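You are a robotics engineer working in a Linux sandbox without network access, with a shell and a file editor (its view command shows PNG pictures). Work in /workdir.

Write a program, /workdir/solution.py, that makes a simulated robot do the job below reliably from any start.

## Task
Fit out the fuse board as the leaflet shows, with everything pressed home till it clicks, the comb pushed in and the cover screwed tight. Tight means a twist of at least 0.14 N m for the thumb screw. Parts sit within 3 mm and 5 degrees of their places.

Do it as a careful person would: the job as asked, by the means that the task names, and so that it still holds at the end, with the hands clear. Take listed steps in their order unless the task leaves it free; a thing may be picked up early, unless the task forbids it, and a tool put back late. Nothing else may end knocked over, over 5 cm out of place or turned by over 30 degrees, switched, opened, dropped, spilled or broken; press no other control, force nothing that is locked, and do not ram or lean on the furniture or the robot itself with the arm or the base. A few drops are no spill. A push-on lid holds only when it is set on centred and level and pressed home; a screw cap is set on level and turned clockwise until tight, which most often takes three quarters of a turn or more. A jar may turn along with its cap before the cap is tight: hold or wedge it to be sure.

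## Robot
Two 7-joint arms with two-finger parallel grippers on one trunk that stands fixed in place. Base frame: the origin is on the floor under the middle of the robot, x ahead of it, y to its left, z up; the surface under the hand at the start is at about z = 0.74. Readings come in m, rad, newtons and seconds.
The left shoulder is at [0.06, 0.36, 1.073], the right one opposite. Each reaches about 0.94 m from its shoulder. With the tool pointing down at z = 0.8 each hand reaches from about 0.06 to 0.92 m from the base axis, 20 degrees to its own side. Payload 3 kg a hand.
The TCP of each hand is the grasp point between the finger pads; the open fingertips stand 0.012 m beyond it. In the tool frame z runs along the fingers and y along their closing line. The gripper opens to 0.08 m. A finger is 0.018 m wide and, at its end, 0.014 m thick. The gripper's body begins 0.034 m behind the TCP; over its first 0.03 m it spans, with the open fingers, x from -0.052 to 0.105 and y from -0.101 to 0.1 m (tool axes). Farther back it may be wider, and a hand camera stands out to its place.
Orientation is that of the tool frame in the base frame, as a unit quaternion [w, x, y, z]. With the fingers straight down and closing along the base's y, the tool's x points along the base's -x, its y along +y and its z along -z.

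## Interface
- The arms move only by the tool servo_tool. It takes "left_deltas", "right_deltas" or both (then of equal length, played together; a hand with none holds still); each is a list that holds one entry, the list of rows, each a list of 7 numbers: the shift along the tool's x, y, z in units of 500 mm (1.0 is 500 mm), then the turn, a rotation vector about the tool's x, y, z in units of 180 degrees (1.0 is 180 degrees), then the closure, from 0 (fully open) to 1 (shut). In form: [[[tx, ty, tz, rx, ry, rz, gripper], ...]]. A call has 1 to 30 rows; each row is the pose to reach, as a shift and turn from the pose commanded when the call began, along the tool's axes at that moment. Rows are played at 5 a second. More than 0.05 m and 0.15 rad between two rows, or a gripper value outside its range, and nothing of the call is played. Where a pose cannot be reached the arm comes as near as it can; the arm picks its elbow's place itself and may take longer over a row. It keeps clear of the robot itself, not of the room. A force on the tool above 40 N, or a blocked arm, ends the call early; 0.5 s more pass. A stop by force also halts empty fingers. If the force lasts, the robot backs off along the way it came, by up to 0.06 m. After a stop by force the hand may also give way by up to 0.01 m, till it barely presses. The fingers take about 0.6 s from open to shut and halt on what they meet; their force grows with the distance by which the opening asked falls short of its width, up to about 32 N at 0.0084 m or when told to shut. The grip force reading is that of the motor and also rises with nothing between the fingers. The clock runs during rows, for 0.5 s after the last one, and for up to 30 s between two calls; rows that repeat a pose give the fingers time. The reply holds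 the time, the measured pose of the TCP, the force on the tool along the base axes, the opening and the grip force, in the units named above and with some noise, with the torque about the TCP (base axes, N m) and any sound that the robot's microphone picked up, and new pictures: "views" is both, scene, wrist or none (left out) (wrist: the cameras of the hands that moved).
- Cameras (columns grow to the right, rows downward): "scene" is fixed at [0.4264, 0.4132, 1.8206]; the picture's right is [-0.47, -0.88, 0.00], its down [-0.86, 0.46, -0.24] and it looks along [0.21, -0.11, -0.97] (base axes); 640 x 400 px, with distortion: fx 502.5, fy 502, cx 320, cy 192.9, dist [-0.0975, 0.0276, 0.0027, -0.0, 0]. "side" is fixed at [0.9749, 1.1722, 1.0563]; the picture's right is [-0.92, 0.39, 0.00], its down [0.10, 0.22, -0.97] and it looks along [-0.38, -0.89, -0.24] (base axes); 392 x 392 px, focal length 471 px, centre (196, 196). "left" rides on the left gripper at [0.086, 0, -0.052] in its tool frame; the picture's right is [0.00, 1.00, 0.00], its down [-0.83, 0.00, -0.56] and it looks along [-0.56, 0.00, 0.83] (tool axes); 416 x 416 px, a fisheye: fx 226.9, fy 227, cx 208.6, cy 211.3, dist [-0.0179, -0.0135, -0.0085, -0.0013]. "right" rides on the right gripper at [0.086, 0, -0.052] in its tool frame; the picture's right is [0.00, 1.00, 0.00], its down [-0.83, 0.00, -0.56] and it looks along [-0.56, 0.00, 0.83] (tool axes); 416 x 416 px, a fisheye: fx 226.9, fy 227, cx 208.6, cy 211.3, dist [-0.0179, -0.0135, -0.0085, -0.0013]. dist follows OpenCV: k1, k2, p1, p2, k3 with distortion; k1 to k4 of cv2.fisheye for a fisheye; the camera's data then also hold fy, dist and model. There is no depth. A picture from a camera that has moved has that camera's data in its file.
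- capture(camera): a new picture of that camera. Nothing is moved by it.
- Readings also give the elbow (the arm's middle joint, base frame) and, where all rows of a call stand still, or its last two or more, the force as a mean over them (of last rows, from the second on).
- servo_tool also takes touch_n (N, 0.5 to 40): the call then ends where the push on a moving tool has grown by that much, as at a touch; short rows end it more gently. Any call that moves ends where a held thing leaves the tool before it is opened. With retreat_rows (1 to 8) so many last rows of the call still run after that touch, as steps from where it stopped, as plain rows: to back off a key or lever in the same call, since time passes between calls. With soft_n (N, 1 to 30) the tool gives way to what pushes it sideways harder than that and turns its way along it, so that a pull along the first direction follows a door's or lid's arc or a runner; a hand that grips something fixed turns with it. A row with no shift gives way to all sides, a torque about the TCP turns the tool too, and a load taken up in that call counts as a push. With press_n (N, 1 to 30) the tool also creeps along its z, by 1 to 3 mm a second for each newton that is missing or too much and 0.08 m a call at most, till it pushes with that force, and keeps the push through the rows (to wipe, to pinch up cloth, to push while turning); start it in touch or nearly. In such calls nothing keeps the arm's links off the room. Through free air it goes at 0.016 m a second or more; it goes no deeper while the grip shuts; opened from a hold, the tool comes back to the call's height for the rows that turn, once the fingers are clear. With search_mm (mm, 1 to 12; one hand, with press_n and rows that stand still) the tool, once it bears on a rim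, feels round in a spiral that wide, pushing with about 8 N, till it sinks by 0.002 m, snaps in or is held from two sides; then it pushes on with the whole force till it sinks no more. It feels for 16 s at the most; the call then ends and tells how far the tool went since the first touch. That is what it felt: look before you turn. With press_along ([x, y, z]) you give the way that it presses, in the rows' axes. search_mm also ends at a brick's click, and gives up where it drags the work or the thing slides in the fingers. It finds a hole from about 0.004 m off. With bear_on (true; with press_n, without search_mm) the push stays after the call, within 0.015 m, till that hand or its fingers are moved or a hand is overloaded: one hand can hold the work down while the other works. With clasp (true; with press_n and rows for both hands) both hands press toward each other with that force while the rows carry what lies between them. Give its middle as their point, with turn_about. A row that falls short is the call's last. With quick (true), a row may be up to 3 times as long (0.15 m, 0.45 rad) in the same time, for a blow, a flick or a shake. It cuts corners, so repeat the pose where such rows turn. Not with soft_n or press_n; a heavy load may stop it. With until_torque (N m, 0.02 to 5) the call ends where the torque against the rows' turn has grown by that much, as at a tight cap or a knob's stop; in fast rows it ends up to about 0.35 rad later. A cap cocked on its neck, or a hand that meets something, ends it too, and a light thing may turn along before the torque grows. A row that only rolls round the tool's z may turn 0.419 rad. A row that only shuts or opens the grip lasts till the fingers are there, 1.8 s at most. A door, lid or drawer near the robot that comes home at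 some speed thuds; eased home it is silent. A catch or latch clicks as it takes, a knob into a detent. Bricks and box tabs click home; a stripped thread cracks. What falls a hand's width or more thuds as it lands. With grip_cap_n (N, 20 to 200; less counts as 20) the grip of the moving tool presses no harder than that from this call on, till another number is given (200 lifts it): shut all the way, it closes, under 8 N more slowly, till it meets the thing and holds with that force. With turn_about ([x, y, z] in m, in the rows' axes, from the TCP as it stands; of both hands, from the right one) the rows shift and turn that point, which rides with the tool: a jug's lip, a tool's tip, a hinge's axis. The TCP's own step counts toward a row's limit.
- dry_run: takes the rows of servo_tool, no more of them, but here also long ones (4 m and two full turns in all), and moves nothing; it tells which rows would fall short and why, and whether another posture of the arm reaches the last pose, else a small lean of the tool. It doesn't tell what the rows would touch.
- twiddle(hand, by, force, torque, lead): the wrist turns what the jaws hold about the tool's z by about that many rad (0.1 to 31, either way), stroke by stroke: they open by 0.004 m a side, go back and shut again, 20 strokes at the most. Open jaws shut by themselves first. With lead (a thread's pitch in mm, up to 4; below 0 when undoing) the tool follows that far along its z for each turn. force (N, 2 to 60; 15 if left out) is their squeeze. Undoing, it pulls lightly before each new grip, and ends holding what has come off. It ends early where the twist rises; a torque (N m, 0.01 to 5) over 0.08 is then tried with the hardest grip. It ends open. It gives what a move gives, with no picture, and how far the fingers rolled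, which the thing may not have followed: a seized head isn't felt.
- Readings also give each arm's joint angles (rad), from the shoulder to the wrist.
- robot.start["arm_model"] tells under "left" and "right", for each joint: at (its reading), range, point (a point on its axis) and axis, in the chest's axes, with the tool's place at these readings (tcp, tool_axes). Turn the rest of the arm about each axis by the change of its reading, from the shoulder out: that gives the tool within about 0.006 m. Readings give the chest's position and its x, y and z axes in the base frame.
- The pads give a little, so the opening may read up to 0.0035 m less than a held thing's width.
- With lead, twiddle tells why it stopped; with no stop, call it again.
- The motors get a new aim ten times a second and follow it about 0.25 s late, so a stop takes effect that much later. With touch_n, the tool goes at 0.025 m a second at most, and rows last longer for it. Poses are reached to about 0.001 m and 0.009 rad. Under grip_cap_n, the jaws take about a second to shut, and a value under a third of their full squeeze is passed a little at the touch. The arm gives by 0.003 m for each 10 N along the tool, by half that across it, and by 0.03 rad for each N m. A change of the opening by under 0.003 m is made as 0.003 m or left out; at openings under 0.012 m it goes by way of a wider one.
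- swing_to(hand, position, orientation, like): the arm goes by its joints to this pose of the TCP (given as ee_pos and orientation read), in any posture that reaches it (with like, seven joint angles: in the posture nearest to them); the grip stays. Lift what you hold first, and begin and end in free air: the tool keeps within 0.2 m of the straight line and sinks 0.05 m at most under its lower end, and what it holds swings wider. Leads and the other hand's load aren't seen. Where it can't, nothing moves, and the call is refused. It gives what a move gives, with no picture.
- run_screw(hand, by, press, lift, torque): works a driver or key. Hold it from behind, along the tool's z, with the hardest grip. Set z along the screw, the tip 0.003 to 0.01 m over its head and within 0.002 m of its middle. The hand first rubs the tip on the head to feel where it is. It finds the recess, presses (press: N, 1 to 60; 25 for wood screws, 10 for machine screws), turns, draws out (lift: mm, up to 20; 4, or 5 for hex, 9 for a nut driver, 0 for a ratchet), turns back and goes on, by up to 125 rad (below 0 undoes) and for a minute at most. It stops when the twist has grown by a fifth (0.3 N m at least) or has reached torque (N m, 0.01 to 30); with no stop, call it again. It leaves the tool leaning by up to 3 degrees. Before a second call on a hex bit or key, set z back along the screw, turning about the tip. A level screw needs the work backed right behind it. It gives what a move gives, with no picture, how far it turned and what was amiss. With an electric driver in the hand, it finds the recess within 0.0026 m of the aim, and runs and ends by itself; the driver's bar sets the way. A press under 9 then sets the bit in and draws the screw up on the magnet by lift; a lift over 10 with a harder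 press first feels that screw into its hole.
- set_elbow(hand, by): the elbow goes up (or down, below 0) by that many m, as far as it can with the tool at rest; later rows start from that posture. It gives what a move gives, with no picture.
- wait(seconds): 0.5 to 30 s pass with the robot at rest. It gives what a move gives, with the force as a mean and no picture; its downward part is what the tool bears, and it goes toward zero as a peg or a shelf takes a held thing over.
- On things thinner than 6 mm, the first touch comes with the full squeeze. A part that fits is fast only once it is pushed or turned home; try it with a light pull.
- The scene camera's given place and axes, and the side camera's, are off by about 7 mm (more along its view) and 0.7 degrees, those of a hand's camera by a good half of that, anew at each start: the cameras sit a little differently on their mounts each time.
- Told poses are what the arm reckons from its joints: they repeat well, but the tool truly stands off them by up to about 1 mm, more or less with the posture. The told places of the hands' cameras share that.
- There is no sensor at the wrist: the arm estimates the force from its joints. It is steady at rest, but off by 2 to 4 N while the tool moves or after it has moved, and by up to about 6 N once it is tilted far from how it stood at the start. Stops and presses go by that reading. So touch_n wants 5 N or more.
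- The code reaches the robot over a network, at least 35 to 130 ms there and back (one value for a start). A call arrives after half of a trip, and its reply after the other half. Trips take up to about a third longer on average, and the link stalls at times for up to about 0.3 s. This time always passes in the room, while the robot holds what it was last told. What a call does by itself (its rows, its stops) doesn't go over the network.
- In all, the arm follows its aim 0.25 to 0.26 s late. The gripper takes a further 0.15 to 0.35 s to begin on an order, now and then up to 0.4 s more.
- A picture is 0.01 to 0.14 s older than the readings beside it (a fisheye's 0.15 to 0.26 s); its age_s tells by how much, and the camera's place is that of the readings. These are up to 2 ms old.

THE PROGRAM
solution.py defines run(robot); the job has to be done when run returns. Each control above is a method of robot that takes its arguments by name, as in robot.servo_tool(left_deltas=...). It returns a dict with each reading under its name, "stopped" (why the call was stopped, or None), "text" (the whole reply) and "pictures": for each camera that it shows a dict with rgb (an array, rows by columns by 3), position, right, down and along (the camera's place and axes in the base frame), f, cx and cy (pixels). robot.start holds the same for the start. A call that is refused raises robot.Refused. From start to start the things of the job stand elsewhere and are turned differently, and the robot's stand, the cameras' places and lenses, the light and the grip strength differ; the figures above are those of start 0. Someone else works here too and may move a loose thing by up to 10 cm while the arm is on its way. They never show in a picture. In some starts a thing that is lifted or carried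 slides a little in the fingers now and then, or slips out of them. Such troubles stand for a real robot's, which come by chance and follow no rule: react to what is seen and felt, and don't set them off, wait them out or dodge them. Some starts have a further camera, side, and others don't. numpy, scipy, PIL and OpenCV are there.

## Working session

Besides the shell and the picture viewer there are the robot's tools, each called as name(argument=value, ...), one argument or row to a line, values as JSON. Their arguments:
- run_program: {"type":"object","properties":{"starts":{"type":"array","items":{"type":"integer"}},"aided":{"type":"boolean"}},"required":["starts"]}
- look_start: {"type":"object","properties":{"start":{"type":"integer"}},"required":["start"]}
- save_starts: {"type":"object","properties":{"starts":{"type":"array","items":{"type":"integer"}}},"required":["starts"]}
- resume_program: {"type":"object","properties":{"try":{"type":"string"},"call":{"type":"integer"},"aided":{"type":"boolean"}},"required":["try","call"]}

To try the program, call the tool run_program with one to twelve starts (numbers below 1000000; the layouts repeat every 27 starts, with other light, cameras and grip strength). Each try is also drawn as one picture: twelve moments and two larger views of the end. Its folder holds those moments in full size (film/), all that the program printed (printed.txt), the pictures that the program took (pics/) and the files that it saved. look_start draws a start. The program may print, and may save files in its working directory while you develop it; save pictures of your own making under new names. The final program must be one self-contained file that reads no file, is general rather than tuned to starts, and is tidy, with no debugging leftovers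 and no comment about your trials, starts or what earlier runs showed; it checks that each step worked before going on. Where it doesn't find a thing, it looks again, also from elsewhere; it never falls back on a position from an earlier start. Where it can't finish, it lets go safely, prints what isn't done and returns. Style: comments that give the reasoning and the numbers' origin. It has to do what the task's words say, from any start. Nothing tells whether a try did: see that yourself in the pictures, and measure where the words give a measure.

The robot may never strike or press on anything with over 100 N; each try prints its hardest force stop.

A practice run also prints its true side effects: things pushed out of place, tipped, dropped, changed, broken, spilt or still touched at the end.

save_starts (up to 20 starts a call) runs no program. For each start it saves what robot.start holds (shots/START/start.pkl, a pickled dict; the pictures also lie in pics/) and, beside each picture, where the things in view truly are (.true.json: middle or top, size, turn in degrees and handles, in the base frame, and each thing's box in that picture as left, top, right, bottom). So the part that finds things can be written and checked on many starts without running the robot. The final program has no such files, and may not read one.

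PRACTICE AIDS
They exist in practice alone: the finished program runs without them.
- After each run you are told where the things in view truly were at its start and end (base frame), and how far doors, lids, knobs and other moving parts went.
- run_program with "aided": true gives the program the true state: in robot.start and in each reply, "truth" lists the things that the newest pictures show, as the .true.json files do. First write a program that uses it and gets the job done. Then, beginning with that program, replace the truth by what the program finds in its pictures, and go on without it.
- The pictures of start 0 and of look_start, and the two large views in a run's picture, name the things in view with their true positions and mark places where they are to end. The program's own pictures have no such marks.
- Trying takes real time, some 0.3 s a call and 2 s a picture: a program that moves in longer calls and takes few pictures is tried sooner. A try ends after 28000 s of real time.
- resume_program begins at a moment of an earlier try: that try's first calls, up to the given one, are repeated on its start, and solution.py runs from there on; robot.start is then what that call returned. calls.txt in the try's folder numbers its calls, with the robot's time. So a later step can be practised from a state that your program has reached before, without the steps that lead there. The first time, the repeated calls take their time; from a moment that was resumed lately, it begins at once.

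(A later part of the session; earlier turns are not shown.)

```bash
cd /workdir && cat src/65_kit.py src/70_scene.py
```

```text
# --------------------------------------------------------------------------------------
# The parts: where they go, and where they can be held.
# --------------------------------------------------------------------------------------

# Points all over a finger's pad, in the tool frame.
PAD = np.array([(x, 0, z) for x in np.linspace(-7.5, 7.5, 6) for z in np.linspace(-6.5, 10.5, 9)]) * MM
HALF_TURNS = [spin(), spin(z=np.pi), spin(y=np.pi), spin(x=np.pi)]
ON_END = [spin(y=side * np.pi / 2) for side in SIDES]
ON_SIDE = [spin(x=side * np.pi / 2) for side in SIDES]


def shift_mm(x=0.0, y=0.0, z=0.0):
    return shift(x * MM, y * MM, z * MM)


def tipped(angle, edge):
    """Tips a part toward the box's front by this many degrees, about its foot's edge at this y."""
    return shift_mm(y=edge) @ spin(x=angle * DEG) @ shift_mm(y=-edge)


class Faces:
    """Two opposite faces of a part, across an axis: those of a block, given in millimetres."""

    def __init__(self, axis, *extents, turn=0.0, cost=0.0):
        self.low, self.high = np.transpose(extents) * MM
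        self.frame, self.cost = spin(z=turn), cost
        self.closing = self.frame[:3, axis]
        self.width = self.high[axis] - self.low[axis]
        middle, half = (self.low + self.high) / 2, (self.high - self.low) / 2
        # Places for the TCP: dense near the borders, where the depth of the grip is decided.
        outward = [np.r_[0, h / 3, h * 0.6, h + np.array([-8, -5, -2, 1, 3.5, 6.5]) * MM].clip(0) for h in half]
        offsets = [np.unique(np.round(np.r_[-d, d] / (0.5 * MM))) * 0.5 * MM for d in outward]
        offsets[axis] = [0]
        self.points = apply(self.frame, middle + np.array(list(itertools.product(*offsets))))

    def contact(self, axes):
        """For a tool with these axes at each of the places: the share of its pad on the faces."""
        points = (self.points[:, None] + PAD @ axes.T) @ self.frame[:3, :3]
        return ((points > self.low) & (points < self.high)).all(2).mean(1)


class Thing:
    loose = False  # whether it may be taken out of the way
    lies = FACES[:1]  # the ways in which it can lie on a flat top

    def __init__(self, name, shape):
        self.name, self.shape = name, shape
        self.pose = None  # in the base frame; None while it is not known
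        self.near = None  # where to look for it first
        self.not_at = []  # places where it was looked for in vain

    def middle(self):
        return apply(self.pose, self.shape.middle)

    def lose(self, why):
        """Forgets the pose, and gives the Setback to raise."""
        self.near, self.pose, self.not_at = self.middle(), None, []
        return Setback(f"the {self.name} {why}")


class Part(Thing):
    """A thing to be fitted. `seat` is its place in the box; lengths here are in millimetres."""

    loose = True
    lies = FACES
    turns = HALF_TURNS[:1]  # about its middle, that leave it the same
    keyed = True  # whether its turn about the vertical matters
    clicks = True
    resting = 0, 0, 1.5  # from its seat, where it stays when it is put in but not yet pushed home
    leeway = 2.5, 2.5, 2.5  # around the way from there to the seat
    entries = [(0, spin())]  # cost and pose, counted from there, where it may be let go
    poise = 5  # that high above, it is still clear of all that it could catch on
    aside = 0  # it comes down that far to the right, clear of its neighbour
    rests = [(0, spin())]  # ways to set it down on the bench, with the number of regrips still to come

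    def __init__(self, name, kind, shape, box, seat, faces):
        super().__init__(name, shape)
        self.kind, self.box, self.seat, self.faces = kind, box, shift_mm(*seat), faces
        middle = shift(z=shape.middle[2])
        self.twins = [middle @ turn @ inverse(middle) for turn in self.turns]
        self.home = False
        self.tried = []  # tool poses at which it could not be gripped

    def place(self):
        """Where it rests in the box, in the base frame."""
        return self.box.pose @ self.seat @ shift_mm(*self.resting)

    def offset(self):
        """The part's pose in the frame of its seat, for the twin that fits best."""
        T = inverse(self.box.pose @ self.seat) @ self.pose
        return max((T @ twin for twin in self.twins), key=np.trace)

    def is_in_place(self):
        offset, half = self.offset(), np.array(self.resting) / 2
        straight = np.linalg.norm(turn_of(offset)[:3 if self.keyed else 2]) < 5 * DEG
        return straight and (abs(offset[:3, 3] / MM - half) < abs(half) + self.leeway).all()

    def join_box(self):
        """The part is home: from now on it is a piece of the box, and helps to measure it."""
        box = self.box
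        box.shape = Shape(box.shape.solids + [shifted(s, self.seat[:3, 3]) for s in self.shape.solids], 4)
        self.home, self.pose, self.near = True, None, None


# `thumb` is how the fingertips press a part: the height, the tool's turn, and the opening.

class Bar(Part):
    turns = HALF_TURNS[:2]
    thumb = 22.5, 90, 36
    # Upright, the hand's body often meets the leaflet. A bar that is let go tipped by less
    # than 28 degrees falls back onto its foot.
    entries = [(angle / 7, tipped(angle, -6)) for angle in (0, 6, 11, 16, 20)]
    rests = Part.rests + [(1, T) for T in ON_END] + [(2, T) for T in ON_SIDE]

    def __init__(self, name, colour, box, x):
        faces = [Faces(1, span(0, 85), span(0, 12), (0, 15)), Faces(2, span(0, 80), span(0, 8.2), (0, 22.5))]
        super().__init__(name, name, bar_shape(colour), box, (x, 66, 4), faces)


class Plate(Part):
    turns = HALF_TURNS
    clicks = False
    resting, leeway = (0, 0, 0), (2.5, 2.5, 12)
    thumb = 25.5, 90, 16
    poise = 28
    # Held by its ends, it goes in until the fingertips are just above the wall.
    entries = [(height / 20, shift_mm(z=height)) for height in (0.5, 8, 11, 14)]
    rests = Part.rests + [(0.1, spin(x=side * 13 * DEG)) for side in SIDES] + [(1, ON_END[0]), (1, ON_END[1])]

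    def __init__(self, name, box, x):
        faces = [Faces(axis, span(0, 64), span(0, 11), (0, 25.5)) for axis in range(3)]
        super().__init__(name, "plate", plate_shape(), box, (x, 93.5, 8.5), faces)


class Breaker(Part):
    thumb = 49.3, 0, 51
    poise, aside = 7.5, 3
    rests = Part.rests + [(1, T) for T in ON_END + ON_SIDE]

    def __init__(self, name, colour, box, first, ways=1):
        xs = span(0, ways * PITCH - 0.35)
        faces = [Faces(1, xs, span(0, 44.85), (49.3, 67.4)), Faces(0, xs, span(0, 82), (5.5, 49.3), cost=1),
                 Faces(0, xs, span(0, 44.85), (30, 67.4), cost=1)]
        faces += [Faces(2, xs, span(side * 31.7, 18.6), (0, 49.3), cost=1) for side in SIDES]
        seat = way(first + (ways - 1) / 2), 0, 5.8
        super().__init__(name, (colour, ways), breaker_shape(colour, ways), box, seat, faces)


class Comb(Part):
    turns = HALF_TURNS[::2]
    lies = FACES + [spin(x=-35 * DEG), spin(x=-145 * DEG)]  # the last two: on the tips of its pins
    clicks = False
    # It is laid on the ribs where a finger still fits between its spine and the breakers.
    resting = 0, -22.5, 0
    entries = [(angle / 10, shift_mm(z=0.3) @ tipped(angle, -10.1)) for angle in (5, 10, 15)]
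    rests = Part.rests + [(1, T) for T in ON_END]

    def __init__(self, box):
        faces = [Faces(axis, span(0, 123.5), (-10.1, -2.4), (0, 16)) for axis in (1, 2)]
        super().__init__("comb", "comb", comb_shape(), box, (way(7), -38.6, 25.4), faces)


class Cover(Part):
    lies = FACES[:1]
    clicks = False
    resting, poise = (0, 0, 0), 33

    def __init__(self, box):
        faces = [Faces(0, span(side * 118.85, 11.7), span(0, 42), (31, 47)) for side in SIDES]
        super().__init__("cover", "cover", cover_shape(), box, (0, 0, 33.5), faces)


class Plug(Part):
    turns = HALF_TURNS[:2]
    thumb = 17, 0, 10
    resting, poise, aside = (0, 0, 1), 7, 3
    # Tipped by less than 45 degrees, it falls onto the nearest face.
    rests = [(regrips + abs(tip) / 100, spin(y=(turn + tip) * DEG))
             for regrips, turn in ((0, 0), (1, 90), (1, -90)) for tip in (0, -25, 25)]

    def __init__(self, name, box, number):
        xs = span(0, 17.1)
        faces = [Faces(1, xs, span(0, 44.5), (7, 17)), Faces(1, xs, span(0, 51.6), (0, 17), cost=1),
                 Faces(0, xs, span(0, 44.5), (0, 17), cost=0.5), Faces(2, xs, span(0, 44.5), (0, 17))]
        super().__init__(name, "plug", plug_shape(), box, (way(number), 0, 59.5), faces)


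class Screw(Part):
    turns = [spin(z=k * np.pi / 3) for k in range(6)]
    lies = FACES[:2] + [spin(x=69 * DEG)]  # the last one: on its tip and the knob's rim
    keyed = clicks = False
    resting, poise = (0, 0, 4.2), 14  # on the start of its thread, which is six turns of 0.7 mm long
    rests = [(abs(angle - 69) / 100, spin(x=angle * DEG) @ turn) for turn in turns for angle in (45, 69, 112)]

    def __init__(self, name, box, corner):
        faces = [Faces(0, span(0, 19.6), span(0, 14), (20, 31.2), turn=k * np.pi / 6) for k in range(6)]
        super().__init__(name, "screw", screw_shape(), box, (*corner, 49.4), faces)


def leaflet_order(box):
    """The parts in the order of the leaflet's ten steps."""
    singles = enumerate(("yellow", "blue", "grey", "grey", "red", "green"), 5)
    return [Bar("neutral bar", "blue", box, -52), Bar("earth bar", "green", box, 52),
            Plate("left entry plate", box, -50), Plate("right entry plate", box, 50),
            Breaker("main switch", "red", box, 1, 2), Breaker("residual current switch", "blue", box, 3, 2),
            *(Breaker(f"{colour} breaker {number}", colour, box, number) for number, colour in singles),
            Comb(box), Cover(box),
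            *(Plug(f"blanking plug {number}", box, number) for number in (11, 12)),
            *(Screw(f"thumb screw {number}", box, corner) for number, corner in enumerate(CORNERS, 1))]


# --------------------------------------------------------------------------------------
# What is known about the bench, and how the left hand gets about in it and looks at it.
# --------------------------------------------------------------------------------------

CRUISE = BENCH + 95 * MM  # nothing but the leaflet stands higher than 82 mm
# Merits: a thing in plain view has 1.2 to 1.6 at its true pose, one in shade or before its own
# colour 0.7 and more, and a wrong pose under 0.5.
SURE, FOUND = 1.15, 0.6
GRIPPED = (0.01, 0.0003, 0.01, 0.01, 0.2, 0.01)  # a held part can only slide and turn between the pads
LEVELS = 20  # voxels of 4 mm, up to the top of the full box


class Scene:
    def __init__(self, robot):
        self.robot = robot
        self.arm, self.helper = Arm(robot, "left"), Arm(robot, "right")
        self.camera = Camera(robot.start["pictures"]["left"])
        self.box, self.leaflet = Thing("box", box_shape()), Thing("leaflet", leaflet_shape())
        self.rack = Thing("rack", rack_shape())
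        self.parts = leaflet_order(self.box)
        self.bench = None
        self.held = None  # the part in the hand
        self.in_hand = None  # and its pose in the tool frame
        self.chance = np.random.default_rng(0)  # so that a second look comes from other sides

    def known(self, *without):
        return [t for t in (self.box, self.leaflet, self.rack, *self.parts)
                if t.pose is not None and t is not self.held and t not in without]

    def solids(self, *without):
        return [(t.shape, t.pose) for t in self.known(*without)]

    def missing(self):
        return [p for p in self.parts if p.pose is None and not p.home]

    # Getting about

    def body(self, tool):
        """The hand, and what it holds, as (shape, pose)."""
        hand = hand_shape(round(self.arm.opening / MM)), tool
        return [hand] + ([(self.held.shape, tool @ self.in_hand)] if self.held else [])

    def above(self, tool, level=CRUISE):
        """The tool raised or lowered so that all that moves with it is just above this level."""
        return shift(z=level - min(apply(T, s.corners)[:, 2].min() for s, T in self.body(tool))) @ tool

    def is_free(self, tool, relief):
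        return all(relief.headroom(shape, T[:3, :3], T[None, :3, 3])[0] > 2 * MM for shape, T in self.body(tool))

    def rise(self, level=CRUISE):
        goal = self.above(self.arm.pose, level)
        if goal[2, 3] > self.arm.pose[2, 3] + 3 * MM:
            self.arm.follow([goal], stride=0.02)

    def travel(self, goal):
        """Goes to a pose above the things, bending the way round the leaflet where needed."""
        arm = self.arm
        joints = arm.posture(goal)
        wide, narrow = (Relief(self.solids(), gap) for gap in (12 * MM, 1 * MM))
        if joints is None or not self.is_free(goal, narrow):
            raise NoWay("a pose is out of reach")
        route = arm.route(goal, joints)
        route = [max(T, self.above(T), key=lambda X: X[2, 3]) for T in route[:-1]] + [goal]
        bulge = np.sqrt(np.sin(np.pi * np.arange(1, len(route) + 1) / len(route)).clip(0))
        away = -self.leaflet.pose[:3, 1] if self.leaflet.pose is not None else UP
        for relief, detour in itertools.product((wide, narrow), (0, 0.03, 0.06, 0.1, 0.15)):
            way = [shift(*(share * detour * away)) @ T for share, T in zip(bulge, route)]
            if all(self.is_free(T, relief) for T in way[:-1]):
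                return arm.move(*way)
        raise NoWay("there is no free way")

    def descend(self, goal, force=8):
        """Goes to a pose among the things, feeling its way. Returns how far it stayed short."""
        stopped = self.arm.follow([goal], touch_n=force)
        if stopped and "changed by as much" not in stopped:
            raise Setback(stopped)
        return np.linalg.norm(goal[:3, 3] - self.arm.pose[:3, 3])

    # Looking

    def look(self):
        """A picture from where the hand is. It also shows whether a held part has slid."""
        picture = self.robot.capture(camera="left")["pictures"]["left"]
        hand = [(hand_shape(round(self.arm.opening / MM), False), self.arm.pose)]
        if self.held:
            self.check_hold(View(self.camera, picture, hand))
        return View(self.camera, picture, hand + self.body(self.arm.pose)[1:])

    def look_from(self, tools, count=99):
        """Pictures from so many of the poses as can be reached."""
        views = []
        for tool in tools:
            if len(views) < count:
                with contextlib.suppress(NoWay):
                    self.travel(max(tool, self.above(tool), key=lambda T: T[2, 3]))
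                    views.append(self.look())
        return views

    def viewpoint(self, point, height, turn):
        """A tool pose above a point, drawn in to where the arm is at ease."""
        shoulder = self.arm.points[0, :2]
        bearing = np.arctan2(*(point[:2] - shoulder)[::-1])
        radius = np.clip(np.linalg.norm(point[:2] - shoulder), 0.37, 0.76)
        return shift(*shoulder, BENCH + height) @ spin(z=bearing) @ shift(x=radius) @ spin(z=turn) @ DOWN

    def overview(self, turn):
        """Pictures of all that the left arm can reach, from above the leaflet's top."""
        stops = (0.45, 30), (0.7, 22), (0.7, 0), (0.45, 0), (0.45, -30), (0.45, -55), (0.7, -45), (0.7, -22)
        points = [self.arm.points[0] + spin(z=bearing * DEG)[:3, 0] * radius for radius, bearing in stops]
        return self.look_from([self.viewpoint(point, 0.34, turn) for point in points])

    def look_round(self, point):
        """Pictures of a place from four sides; from higher up where the leaflet is in the way."""
        views = []
        for turn in (np.array([-135, -45, 45, 135]) + self.chance.uniform(-10, 10, 4)) * DEG:
            # The camera looks ahead of the fingers, so the hand stands back a little.
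            views += self.look_from([self.viewpoint(point, height, turn) @ shift(x=back) for height, back in
                                     ((0.16, 0.04), (0.16, 0), (0.24, 0.04), (0.24, 0), (0.34, 0))], 1)
        return views

    def look_at_box(self):
        """Measures the box from over each end, as the hand stands when it holds the cover."""
        stops = (100, 90), (-100, 90), (0, 0), (0, 180)
        self.measure(self.box, self.look_from(
            [self.box.pose @ shift_mm(x, -10, 130) @ spin(z=turn * DEG) @ DOWN for x, turn in stops], 2))

    def measure(self, thing, views):
        """Refines a thing's pose by new pictures. If they do not show it there, it is lost."""
        search = Search(views, self.solids(thing))
        merit, T = search.relocate(thing.shape, thing.pose)
        note("measure", thing.name, merit=merit, edges=search.edge_support(thing.shape, T), moved=mm(inverse(thing.pose) @ T))
        snap(views, thing.shape, T, self.solids(thing))
        # The box fills the picture, so its colours fit even when it has been moved: edges decide.
        if merit < FOUND or thing is self.box and search.edge_support(thing.shape, T) < 0.3:
            raise thing.lose("is not where it was")
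        thing.pose = T

    def check_hold(self, view):
        """Finds the held part between the fingers. If it has slid, the step has to be thought over."""
        shape, tool = self.held.shape, self.arm.pose
        search = Search([view], self.solids())
        expected = tool @ self.in_hand

        def settle(T):
            T = fit(shape, T, [view], search.known, GRIPPED, tool)
            return search.merit(shape, T), T

        # It keeps its place unless another one fits clearly better.
        merit, T = settle(expected)
        turns = (0,) if search.edge_support(shape, T) > 0.45 else (0, -35, 35, -70, 70)
        slid = [settle(search.polish(shape, tool @ spin(y=turn * DEG) @ self.in_hand, [2, 4, 0], tool)) for turn in turns]
        merit, T = max([(merit + 0.12, T)] + slid, key=lambda found: found[0])
        (before, _, shown), (after, _, _) = (view.find(apply(inverse(view.pose) @ X, shape.points)) for X in (expected, T))
        drift = np.median(np.linalg.norm(after - before, axis=1)[shown]) if shown.any() else 0
        note("hold", self.held.name, merit=merit, edges=search.edge_support(shape, T), drift=drift, moved=mm(inverse(tool) @ T @ inverse(self.in_hand)))
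        snap([view], shape, T, search.known)
        # One picture tells the distance of a small part only to 3 mm, and its turn to 3 degrees,
        # which is 3 pixels at its edges: under that, the pose from before the grip is the better one.
        if drift > 3 or isinstance(self.held, Cover):
            self.in_hand = inverse(tool) @ T
        if drift > 3:
            raise Setback(f"the {self.held.name} has slid in the fingers")

    # Finding

    def on_bench(self, points):
        return self.bench.margin(points) > 0

    def survey(self):
        """Finds the box, calibrates the camera on it, and then finds everything else."""
        box, leaflet = self.box, self.leaflet
        # Both hands go up above the leaflet, and the right one out of the way to its own side.
        for arm in (self.helper, self.arm):
            arm.move(shift(z=BENCH + 0.35 - arm.pose[2, 3]) @ arm.pose)
        self.helper.move(shift(*self.helper.points[0, :2], BENCH + 0.35) @ shift(0.3, -0.1) @ DOWN)
        self.camera.error, views = np.eye(4), []
        for turn in (0, 90 * DEG, -60 * DEG):
            box.pose = leaflet.pose = None
            views += self.overview(turn)
            balance(self.camera, views)
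            search = Search(views)
            search.set_region(np.array([0.7, 0.3]), 0.55, 0.27, 12 * MM)
            merits = []
            for thing in (box, leaflet):
                merit, thing.pose = search.find(thing.shape, thing.lies, lambda points: points[..., 0] > 0)
                search.explain(thing.shape, thing.pose)
                merits.append(merit)
            note("survey", merits=np.round(merits, 2).tolist())
            if min(merits) > FOUND:
                break
        else:
            raise Setback("the box or the leaflet was not found")

        # x, y, z in the box's frame, the tool's turn, and its lean about its x and y.
        stops = ((0, -60, 340, 90, 0, 0), (0, -10, 170, 90, 0, 0), (0, -20, 130, 170, 0, 0), (0, -20, 130, 10, 0, 0),
                 (0, -30, 135, 90, 25, 0), (0, -30, 135, 90, -25, 0), (0, -60, 130, 90, 0, 25), (0, 0, 130, 90, 0, -20))
        close = self.look_from([box.pose @ shift_mm(x, y, z) @ spin(z=turn * DEG) @ DOWN @ spin(x=a * DEG, y=b * DEG)
                                for x, y, z, turn, a, b in stops])
        box.pose = calibrate(self.camera, box.shape, box.pose, close, self.solids(box))
        self.measure(box, close)
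        search = Search(views + close, self.solids(leaflet))
        leaflet.pose = search.refine(leaflet.shape, leaflet.pose, LYING)
        search.explain(leaflet.shape, leaflet.pose)
        self.bench = Bench(search, box.pose)
        self.find_standing(search)
        self.bench = Bench(search, box.pose)

    def find_standing(self, search):
        """Finds the parts that stand on the bench; large ones first, as they could hide small ones."""
        def order(part):
            return isinstance(part, Plug), part.shape.mark == PAINT["grey"], -np.prod(part.shape.high - part.shape.low)

        search.set_region(self.box.middle(), 0.52, 0.085, 4 * MM)
        merit, T = search.find(rack_shape(RACK_HOLES), FACES[:1], self.on_bench)
        note("found rack", merit=merit, at=mm(T))
        # These pictures are from far off, and each find is looked at again before it is gripped.
        if merit > FOUND / 2:
            self.rack.pose = T
            search.explain(rack_shape(RACK_HOLES), T)
            for screw, x in zip((p for p in self.parts if isinstance(p, Screw)), RACK_HOLES):
                screw.pose = T @ shift_mm(x, 0, 6)
        for part in sorted((p for p in self.parts if not isinstance(p, Screw)), key=order):
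            merit, T = search.find(part.shape, FACES[:1], self.on_bench)
            note("found", part.name, merit=merit, at=mm(T))
            if merit > FOUND / 2:
                part.pose = T
                search.explain(part.shape, T)

    def seek(self, search, thing, point):
        """The merit and the pose of a thing that may have fallen anyhow near this point."""
        shape = thing.shape
        search.set_region(point, 0.22, 0.15, max(4 * MM, shape.radius / 20))
        found = [search.find(shape, thing.lies, self.on_bench)]
        if thing.loose:
            # It may also lie on something, or lean against it.
            levels = round(LEVELS * 4 * MM / search.step)
            if found[0][0] < SURE:
                found.append(search.find(shape, thing.lies, self.on_bench, levels))
            merit, T = max(found, key=lambda f: f[0])
            if merit < SURE:
                search.set_region(apply(T, shape.middle), shape.radius + 0.04, 0.15, search.step)
                found.append(search.find(shape, slants(), self.on_bench, levels))
            T = search.refine(shape, max(found, key=lambda f: f[0])[1], LOOSE)
            found.append((search.merit(shape, T), T))
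            # Flat on the bench is the likeliest, and is measured best.
            found[0] = found[0][0] + 0.08, found[0][1]
        note("seek", thing.name, found=[(round(m, 2), mm(T).tolist()) for m, T in found])
        return max(found, key=lambda f: f[0])

    def review(self, point):
        """Looks round a point, checks the known things there, and seeks those that are missing."""
        views = self.look_round(point)
        keep(self, views, point)
        search = Search(views, [(self.leaflet.shape, self.leaflet.pose)])
        for things in ([self.box], [p for p in self.parts if not p.home and p is not self.held]):
            for thing in things:
                if thing.pose is not None and search.shows(thing.shape, thing.pose):
                    merit, thing.pose = search.relocate(thing.shape, thing.pose)
                    note("review", thing.name, merit=merit)
                    if merit < FOUND:
                        thing.lose("has been moved")
            for thing in things:
                if thing.pose is not None:
                    search.explain(thing.shape, thing.pose)
            for thing in things:
                if thing.pose is None and thing.near is not None and np.linalg.norm((thing.near - point)[:2]) < 0.25:
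                    merit, T = self.seek(search, thing, point)
                    snap(views, thing.shape, T, search.known, 4)
                    if merit > FOUND:
                        thing.pose, thing.near = T, None
                        search.explain(thing.shape, T)

    def find_again(self, thing):
        """Looks for a thing where it was last, and then all over the bench."""
        def untried(points):
            return np.all([self.on_bench(points)] + [np.linalg.norm(points[..., :2] - place[:2], axis=-1) > 0.08
                                                     for place in thing.not_at], 0)

        last = thing.near
        if last is not None:
            self.review(last)
        if thing.pose is None:
            search = Search(self.overview(self.chance.uniform(-1.5, 1.5)), self.solids())
            search.set_region(self.bench.points.mean(0), 0.55, 0.1, max(4 * MM, thing.shape.radius / 20))
            levels = 3 if isinstance(thing, Screw) else 1  # it may stand in the rack
            thing.near = apply(search.find(thing.shape, thing.lies, untried, levels)[1], thing.shape.middle)
            thing.not_at.append(thing.near)
            self.review(thing.near)
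        if thing.pose is None:
            thing.near = last
            raise Setback(f"the {thing.name} was not found")
```

```bash
cd /workdir && cat src/75_plan.py; cat src/30_parts.py
```

```text
# --------------------------------------------------------------------------------------
# Choosing grips. Costs are in one currency: 1 is about as bad as leaning the tool by 25 degrees.
# --------------------------------------------------------------------------------------

LEANS = np.array([0, -10, 10, -20, 20, -32, 32, -45, 45, -58, 58]) * DEG
REGRIP = 4  # the cost of setting a part down on its way, to take it another way round
BLOCKER = 5  # the cost of first taking another part out of the way
PLAYS = (7 * MM, 0), (4 * MM, 0.3), (2.5 * MM, 0.8)  # between an open finger and its part, with the cost
LET_GO = 2.5 * MM  # each finger's way when it lets go
TIGHT = 1 * MM  # the hand is placed to within that

Hold = collections.namedtuple("Hold", "cost grasp width opening blocker")  # grasp: the tool in the part's frame


def lean_cost(axes):
    """For a tool with these axes: upright is best, and the fingers have to close sideways."""
    lean = np.arccos(np.clip(-axes[..., 2, 2], -1, 1))
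    return np.where((lean < 60 * DEG) & (abs(axes[..., 2, 1]) < 0.6), (lean / (30 * DEG)) ** 2 + 0.5 * lean, np.inf)


def reach_cost(scene, tool):
    """For the arm's posture at this pose and on the way down to it."""
    postures = [scene.arm.posture(T) for T in (tool, scene.above(tool))]
    if any(joints is None for joints in postures):
        return np.inf
    # The forearm and the wrist, about 65 mm in radius, have to stay clear of the things too.
    elbow, wrist = scene.arm.forward(postures[0])[1][3:5]
    links = np.linspace(elbow, wrist, 8)
    near = scene.solids() if links[:, 2].min() < CRUISE + 0.065 else [(scene.leaflet.shape, scene.leaflet.pose)]
    if min(links[:, 2].min() - BENCH, *(s.distances(apply(inverse(T), links)).min() for s, T in near)) < 0.065:
        return np.inf
    return 4 * max(0, 0.8 - min(joints[3] for joints in postures))


class Room:
    """The room for the hand among some things. The loose ones, but for one, could be taken away."""

    def __init__(self, things, but=None, tight=TIGHT):
        self.tight = tight
        self.loose = [t for t in things if t.loose and t is not but]
        self.levels = [(Relief([(t.shape, t.pose) for t in some], gap), cost) for some, gap, cost in (
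            ([t for t in things if t is not but], 3.5 * MM, 1), (things, tight, BLOCKER),
            ([t for t in things if t not in self.loose], tight, np.inf))]

    def costs(self, opening, axes, places):
        hand = hand_shape(round(opening / MM))
        costs = np.zeros(len(places))
        for relief, cost in self.levels:
            open_ = np.flatnonzero(costs > 0) if cost > BLOCKER else np.arange(len(places))
            costs[open_[relief.headroom(hand, axes, places[open_]) < self.tight]] = cost
        return costs

    def cost(self, opening, tool):
        return self.costs(opening, tool[:3, :3], tool[None, :3, 3])[0]

    def blocker(self, opening, tool):
        """The loose thing that is most in the way of the hand at this pose, if any."""
        if self.cost(opening, tool) < BLOCKER:
            return None
        hand = hand_shape(round(opening / MM))
        return min(self.loose, key=lambda t: Relief([(t.shape, t.pose)], TIGHT).headroom(
            hand, tool[:3, :3], tool[None, :3, 3])[0])


def approaches(part):
    """Per direction of the tool: its axes, the part's width, and places with their costs.

    Firm, central and upright grips cost least, and one that has failed is not tried again soon.
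    """
    up = part.pose[2, :3]
    for faces in part.faces:
        down = unit((faces.closing @ up) * faces.closing - up)
        lever = np.linalg.norm(np.cross(faces.points - part.shape.middle, up), axis=1)
        for side, lean in itertools.product(SIDES, LEANS):
            closing = side * faces.closing
            axes = np.c_[np.cross(closing, down), closing, down] @ spin(y=lean)[:3, :3]
            cost = faces.cost + lean_cost(part.pose[:3, :3] @ axes)
            misses = [apart(T, part.pose @ pose(part.shape.middle, axes)) for T in part.tried]
            cost += 2 * sum(distance < part.shape.radius + 0.01 and angle < 15 * DEG for distance, angle in misses)
            if np.isfinite(cost):
                contact = faces.contact(axes)
                costs = cost + (lever - lever.min()) / (15 * MM) + 3 * (1 - np.sqrt(contact))
                if contact.max() > 0.15:
                    yield axes, faces.width, faces.points[contact > 0.15], costs[contact > 0.15]


def seats(part):
    """(cost, pose) of each way in which the part may be let go at its place."""
    return [(cost, part.place() @ entry @ twin) for cost, entry in part.entries for twin in part.twins]


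def free_spots(scene, part, start):
    """Two places on the bare bench: well clear of all things, easy to reach, and near the start."""
    bench, radius = scene.bench, part.shape.radius
    free = Relief(scene.solids(part), bench.STEP).at(bench.points) == 0
    clear = ndimage.distance_transform_edt(free.reshape(bench.SIZE, -1)).ravel() * bench.STEP
    reach = np.linalg.norm(bench.points[:, :2] - scene.arm.points[0, :2], axis=1)
    # A leaning hand needs about 0.13 m around the part. The leaflet hides what is behind it.
    worth = (np.minimum(clear, max(0.13, radius + 0.02)) + 2 * np.minimum(bench.room, radius + 0.03)
             - 0.7 * np.maximum(abs(reach - 0.58) - 0.1, 0) - 0.06 * np.linalg.norm(bench.points - start, axis=1)
             - (apply(inverse(scene.leaflet.pose), bench.points)[:, 1] > -0.1))
    first = bench.points[worth.argmax()]
    return first, bench.points[np.where(np.linalg.norm(bench.points - first, axis=1) > 0.1, worth, -9).argmax()]


def on_spot(shape, spot, turn):
    """The pose of a shape that is turned this way and touches the bench, with its middle over the spot."""
    T = pose(spot, turn[:3, :3]) @ shift(*-shape.middle)
    return shift(z=BENCH - apply(T, shape.corners)[:, 2].min()) @ T


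def stopovers(scene, part, start):
    """(cost, pose) of each way in which the part may be set down on the bench."""
    return [(REGRIP * (1 + regrips) + 0.5 * k, on_spot(part.shape, spot, spin(z=bearing + yaw * DEG) @ rest))
            for k, spot in enumerate(free_spots(scene, part, start))
            for bearing in [np.arctan2(*(spot - scene.arm.points[0])[1::-1])]
            for yaw in (0, 90, 180, 270) for regrips, rest in part.rests]


def plan(scene, part, targets):
    """The best Hold to bring a part to one of several (cost, pose), or None."""
    if not part.keyed:
        # A round part can be gripped at any turn: one pair of its faces is set level and square to the arm.
        axis, reach = part.pose[:3, 2], part.pose[:3, 3] - scene.arm.points[0]
        across = unit(np.cross(axis, reach if abs(axis[2]) > 0.95 else UP))
        part.pose = pose(part.pose[:3, 3], np.c_[across, np.cross(axis, across), axis])
    ways = list(approaches(part))
    here, there = Room(scene.known(), part), Room(scene.known(part))

    @functools.cache
    def pick(i):
        """Per place of a direction: its cost with the room around it, and the best opening."""
        axes, width, points, costs = ways[i]
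        if reach_cost(scene, part.pose @ pose(points[costs.argmin()], axes)) == np.inf:
            return costs + np.inf, None
        where = part.pose[:3, :3] @ axes, apply(part.pose, points)
        openings = np.minimum([width + 2 * play for play, _ in PLAYS], 0.08)
        room = np.array([here.costs(opening, *where) + extra for opening, (_, extra) in zip(openings, PLAYS)])
        # On their way to the faces, the fingers may not meet anything either.
        return costs + np.maximum(room.min(0), here.costs(width + 4 * MM, *where)), openings[room.argmin(0)]

    best, chosen = np.inf, None
    extras, turns = np.array([extra for extra, _ in targets]), np.array([T[:3, :3] for _, T in targets])
    bounds = np.array([costs.min() + extras + lean_cost(turns @ axes) for axes, _, _, costs in ways])
    for i, k in zip(*np.unravel_index(bounds.argsort(None), (len(ways), len(targets)))):
        least = bounds[i, k]
        if least >= best - 0.2:
            break
        (axes, width, points, plain), (costs, openings), T = ways[i], pick(i), targets[k][1]
        costs = costs + least - plain.min()
        hopeful = np.flatnonzero(costs < best)
        if len(hopeful):
            costs = costs[hopeful] + there.costs(width + 2 * LET_GO, T[:3, :3] @ axes, apply(T, points[hopeful]))
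            j = hopeful[costs.argmin()]
            grasp = pose(points[j], axes)
            if costs.min() < best:
                cost = costs.min() + reach_cost(scene, part.pose @ grasp) + reach_cost(scene, T @ grasp)
                if cost < best:
                    best, chosen = cost, (grasp, width, openings[j], T)
    if chosen is None:
        return None
    grasp, width, opening, T = chosen
    return Hold(best, grasp, width, opening, here.blocker(opening, part.pose @ grasp)
                or here.blocker(width + 4 * MM, part.pose @ grasp) or there.blocker(width + 2 * LET_GO, T @ grasp))


# --------------------------------------------------------------------------------------
# The kit. Sizes are in millimetres and come from fitting these solids to close pictures.
# Each part's origin is the middle of its foot. The box has x along its rail, y to its back.
# --------------------------------------------------------------------------------------

PITCH = 17.8  # of the ways on the rail
CORNERS = [(-118, 83), (118, -83), (118, 83), (-118, -83)]  # screw posts, crosswise
RACK_HOLES = (-63, -21, 21, 63)
SIDES = (-1, 1)


def way(number):
    return (number - 6.5) * PITCH


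def box_shape():
    solids = [block((-130, 130), (-95, 95), (0, 4), "case"),
              block((-130, 130), (-95, -92), (0, 33.5), "case"),
              block((-130, 130), (92, 95), (0, 8.5), "case"),
              block((-22.3, 22.3), (92, 95), (0, 33.5), "case"),
              block((-107.4, 107.4), (-17.7, 17.7), (1, 11.3), "steel")]
    for side, colour in zip(SIDES, ("blue", "green")):
        solids += [block((side * 130, side * 127), (-95, 95), (0, 33.5), "case"),
                   block((side * 77.7, side * 130), (92, 95), (0, 33.5), "case"),
                   block((side * 107.4, side * 112), (-15, 15), (0.1, 23.2), "case")]
        for end in SIDES:
            x = side * 52
            solids += [block(span(x, 92.8), (66 + end * 10.1, 66 + end * 6), (1, 7), colour),
                       block((x + end * 46.4, x + end * 42.5), span(66, 20.2), (1, 7), colour)]
    for x, y in CORNERS:
        solids += [block(span(x, 16.4), span(y, 16.4), (0.1, 54), "case"),
                   disc(x, y, 7.1, (1, 62), "case"), disc(x, y, 3.2, inlay(62), "brass", 8)]
    solids += [block(span(way(k), 9.8), span(0, 4.7), inlay(11.3), "black") for k in range(1, 13)]
    solids += [block(span(x, 4.2), (-78, -43.3), (1, 25.4), "case") for x in (-35.7, 53.4)]
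    return Shape(solids, 4)


def breaker_shape(colour, ways):
    width = ways * PITCH - 0.35
    toggle = [(-14.6, 67.4), (0.8, 67.4), (-9.9, 75.3), (-16.7, 75.3)]
    solids = [block(span(0, width), (-41, 41), (5.5, 49.3), "white"),
              block(span(0, width), (-22.4, 22.4), (49.3, 67.4), "white"),
              prism(toggle, 0, *span(0, width - 4.5), colour),
              block(span(0, width - 2.3), (14.3, 20.2), inlay(67.4), colour)]
    for end in SIDES:
        solids.append(block(span(0, width), (end * 17.9, end * 41), (0, 5.5), "white"))
        for x in (np.arange(ways) - (ways - 1) / 2) * PITCH:
            solids += [disc(x, end * 32, 2.7, inlay(49.3), "grey", 8),
                       block(span(x, 9), (end * 40.5, end * 41.01), (24.6, 31.2), "grey")]
    return Shape(solids, 2.5, colour)


def bar_shape(colour):
    return Shape([block(span(0, 85), span(0, 12), (0, 15), colour),
                  block(span(0, 80.3), span(0, 8.2), (1, 22.5), "brass")], 2, colour)


def plate_shape():
    return Shape([block(span(0, 55), span(0, 5), (0, 25.5), "black")]
                 + [block(span(0, 64), (s * 1.85, s * 5.5), (0, 25.5), "black") for s in SIDES], 2)


def comb_shape():
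    return Shape([block(span(0, 123.5), (-10.1, -2.4), (0, 16), "orange")]
                 + [block(span(k * PITCH, 3.6), (-9, 9.5), (6.7, 9.3), "copper") for k in range(-3, 4)], 2)


def plug_shape():
    return Shape([block(span(0, 17.1), span(0, 44.5), (0, 17), "white"),
                  block(span(0, 17.1), span(0, 51.6), (5, 7), "white")], 1.5)


def cover_shape():
    solids = []
    for s in SIDES:
        solids += [block((-130, 130), (s * 22.6, s * 95), (28, 31), "white"),
                   block((s * 107.2, s * 130), (-95, 95), (28, 31), "white"),
                   block((s * 127, s * 130), (-95, 95), (0, 31), "white"),
                   block((-130, 130), (s * 92, s * 95), (0, 31), "white"),
                   block((s * 113, s * 124.7), (-21, 21), (31, 47), "white")]
    solids += [disc(x, y, 2.6, inlay(31), "black", 8) for x, y in CORNERS]
    return Shape(solids + [block(span(0, 213.6), (35.3, 52.5), inlay(31), "black")], 4)


def screw_shape():
    return Shape([disc(0, 0, 2, (0, 21), "steel", 8), disc(0, 0, 9.8, (20, 31.2), "black", 16)], 1.5)


def rack_shape(screws=()):
    """The block that the screws stand in. It is nearly the bench's colour: their knobs show it."""
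    knobs = [disc(x, 0, 9.8, (25.2, 36.4), "black") for x in screws]
    return Shape([block(span(0, 164), span(0, 44), (0, 20.6), "block")] + knobs, mark="black" if knobs else None)


def leaflet_shape():
    """A board of 424 x 300 mm that leans back by 28 degrees, with the room for its prop."""
    back, top = 300 * np.sin(28 * DEG), 300 * np.cos(28 * DEG)
    return Shape([prism([(0, 0), (4, 0), (back + 4, top), (back, top + 2)], 0, -212, 212, "white")], 8)


@functools.lru_cache(maxsize=None)
def hand_shape(opening, with_camera=True):
    """The gripper in its tool frame: the task's figures, and the other camera's view of it."""
    solids = [block((-32, 32), (-102, 102), (-126, -34), "white"),
              block((-53, -30), (-18, 18), (-86, -40), "black"),
              block((30, 106), (-18, 18), (-96, -44), "black") if with_camera else
              block((30, 70), (-18, 18), (-96, -60), "black"),
              disc(0, 0, 48, (-260, -100), "white")]
    half = opening / 2
    for side in SIDES:
        finger = [(half, -36), (half + 26.5, -36), (half + 26.5, -20), (half + 14.5, 12), (half, 12)]
        outline = [(side * y, z) for y, z in finger][::side]
        solids.append(prism(outline, 0, -9.2, 9.2, "black"))
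    return Shape(solids, 3)
```

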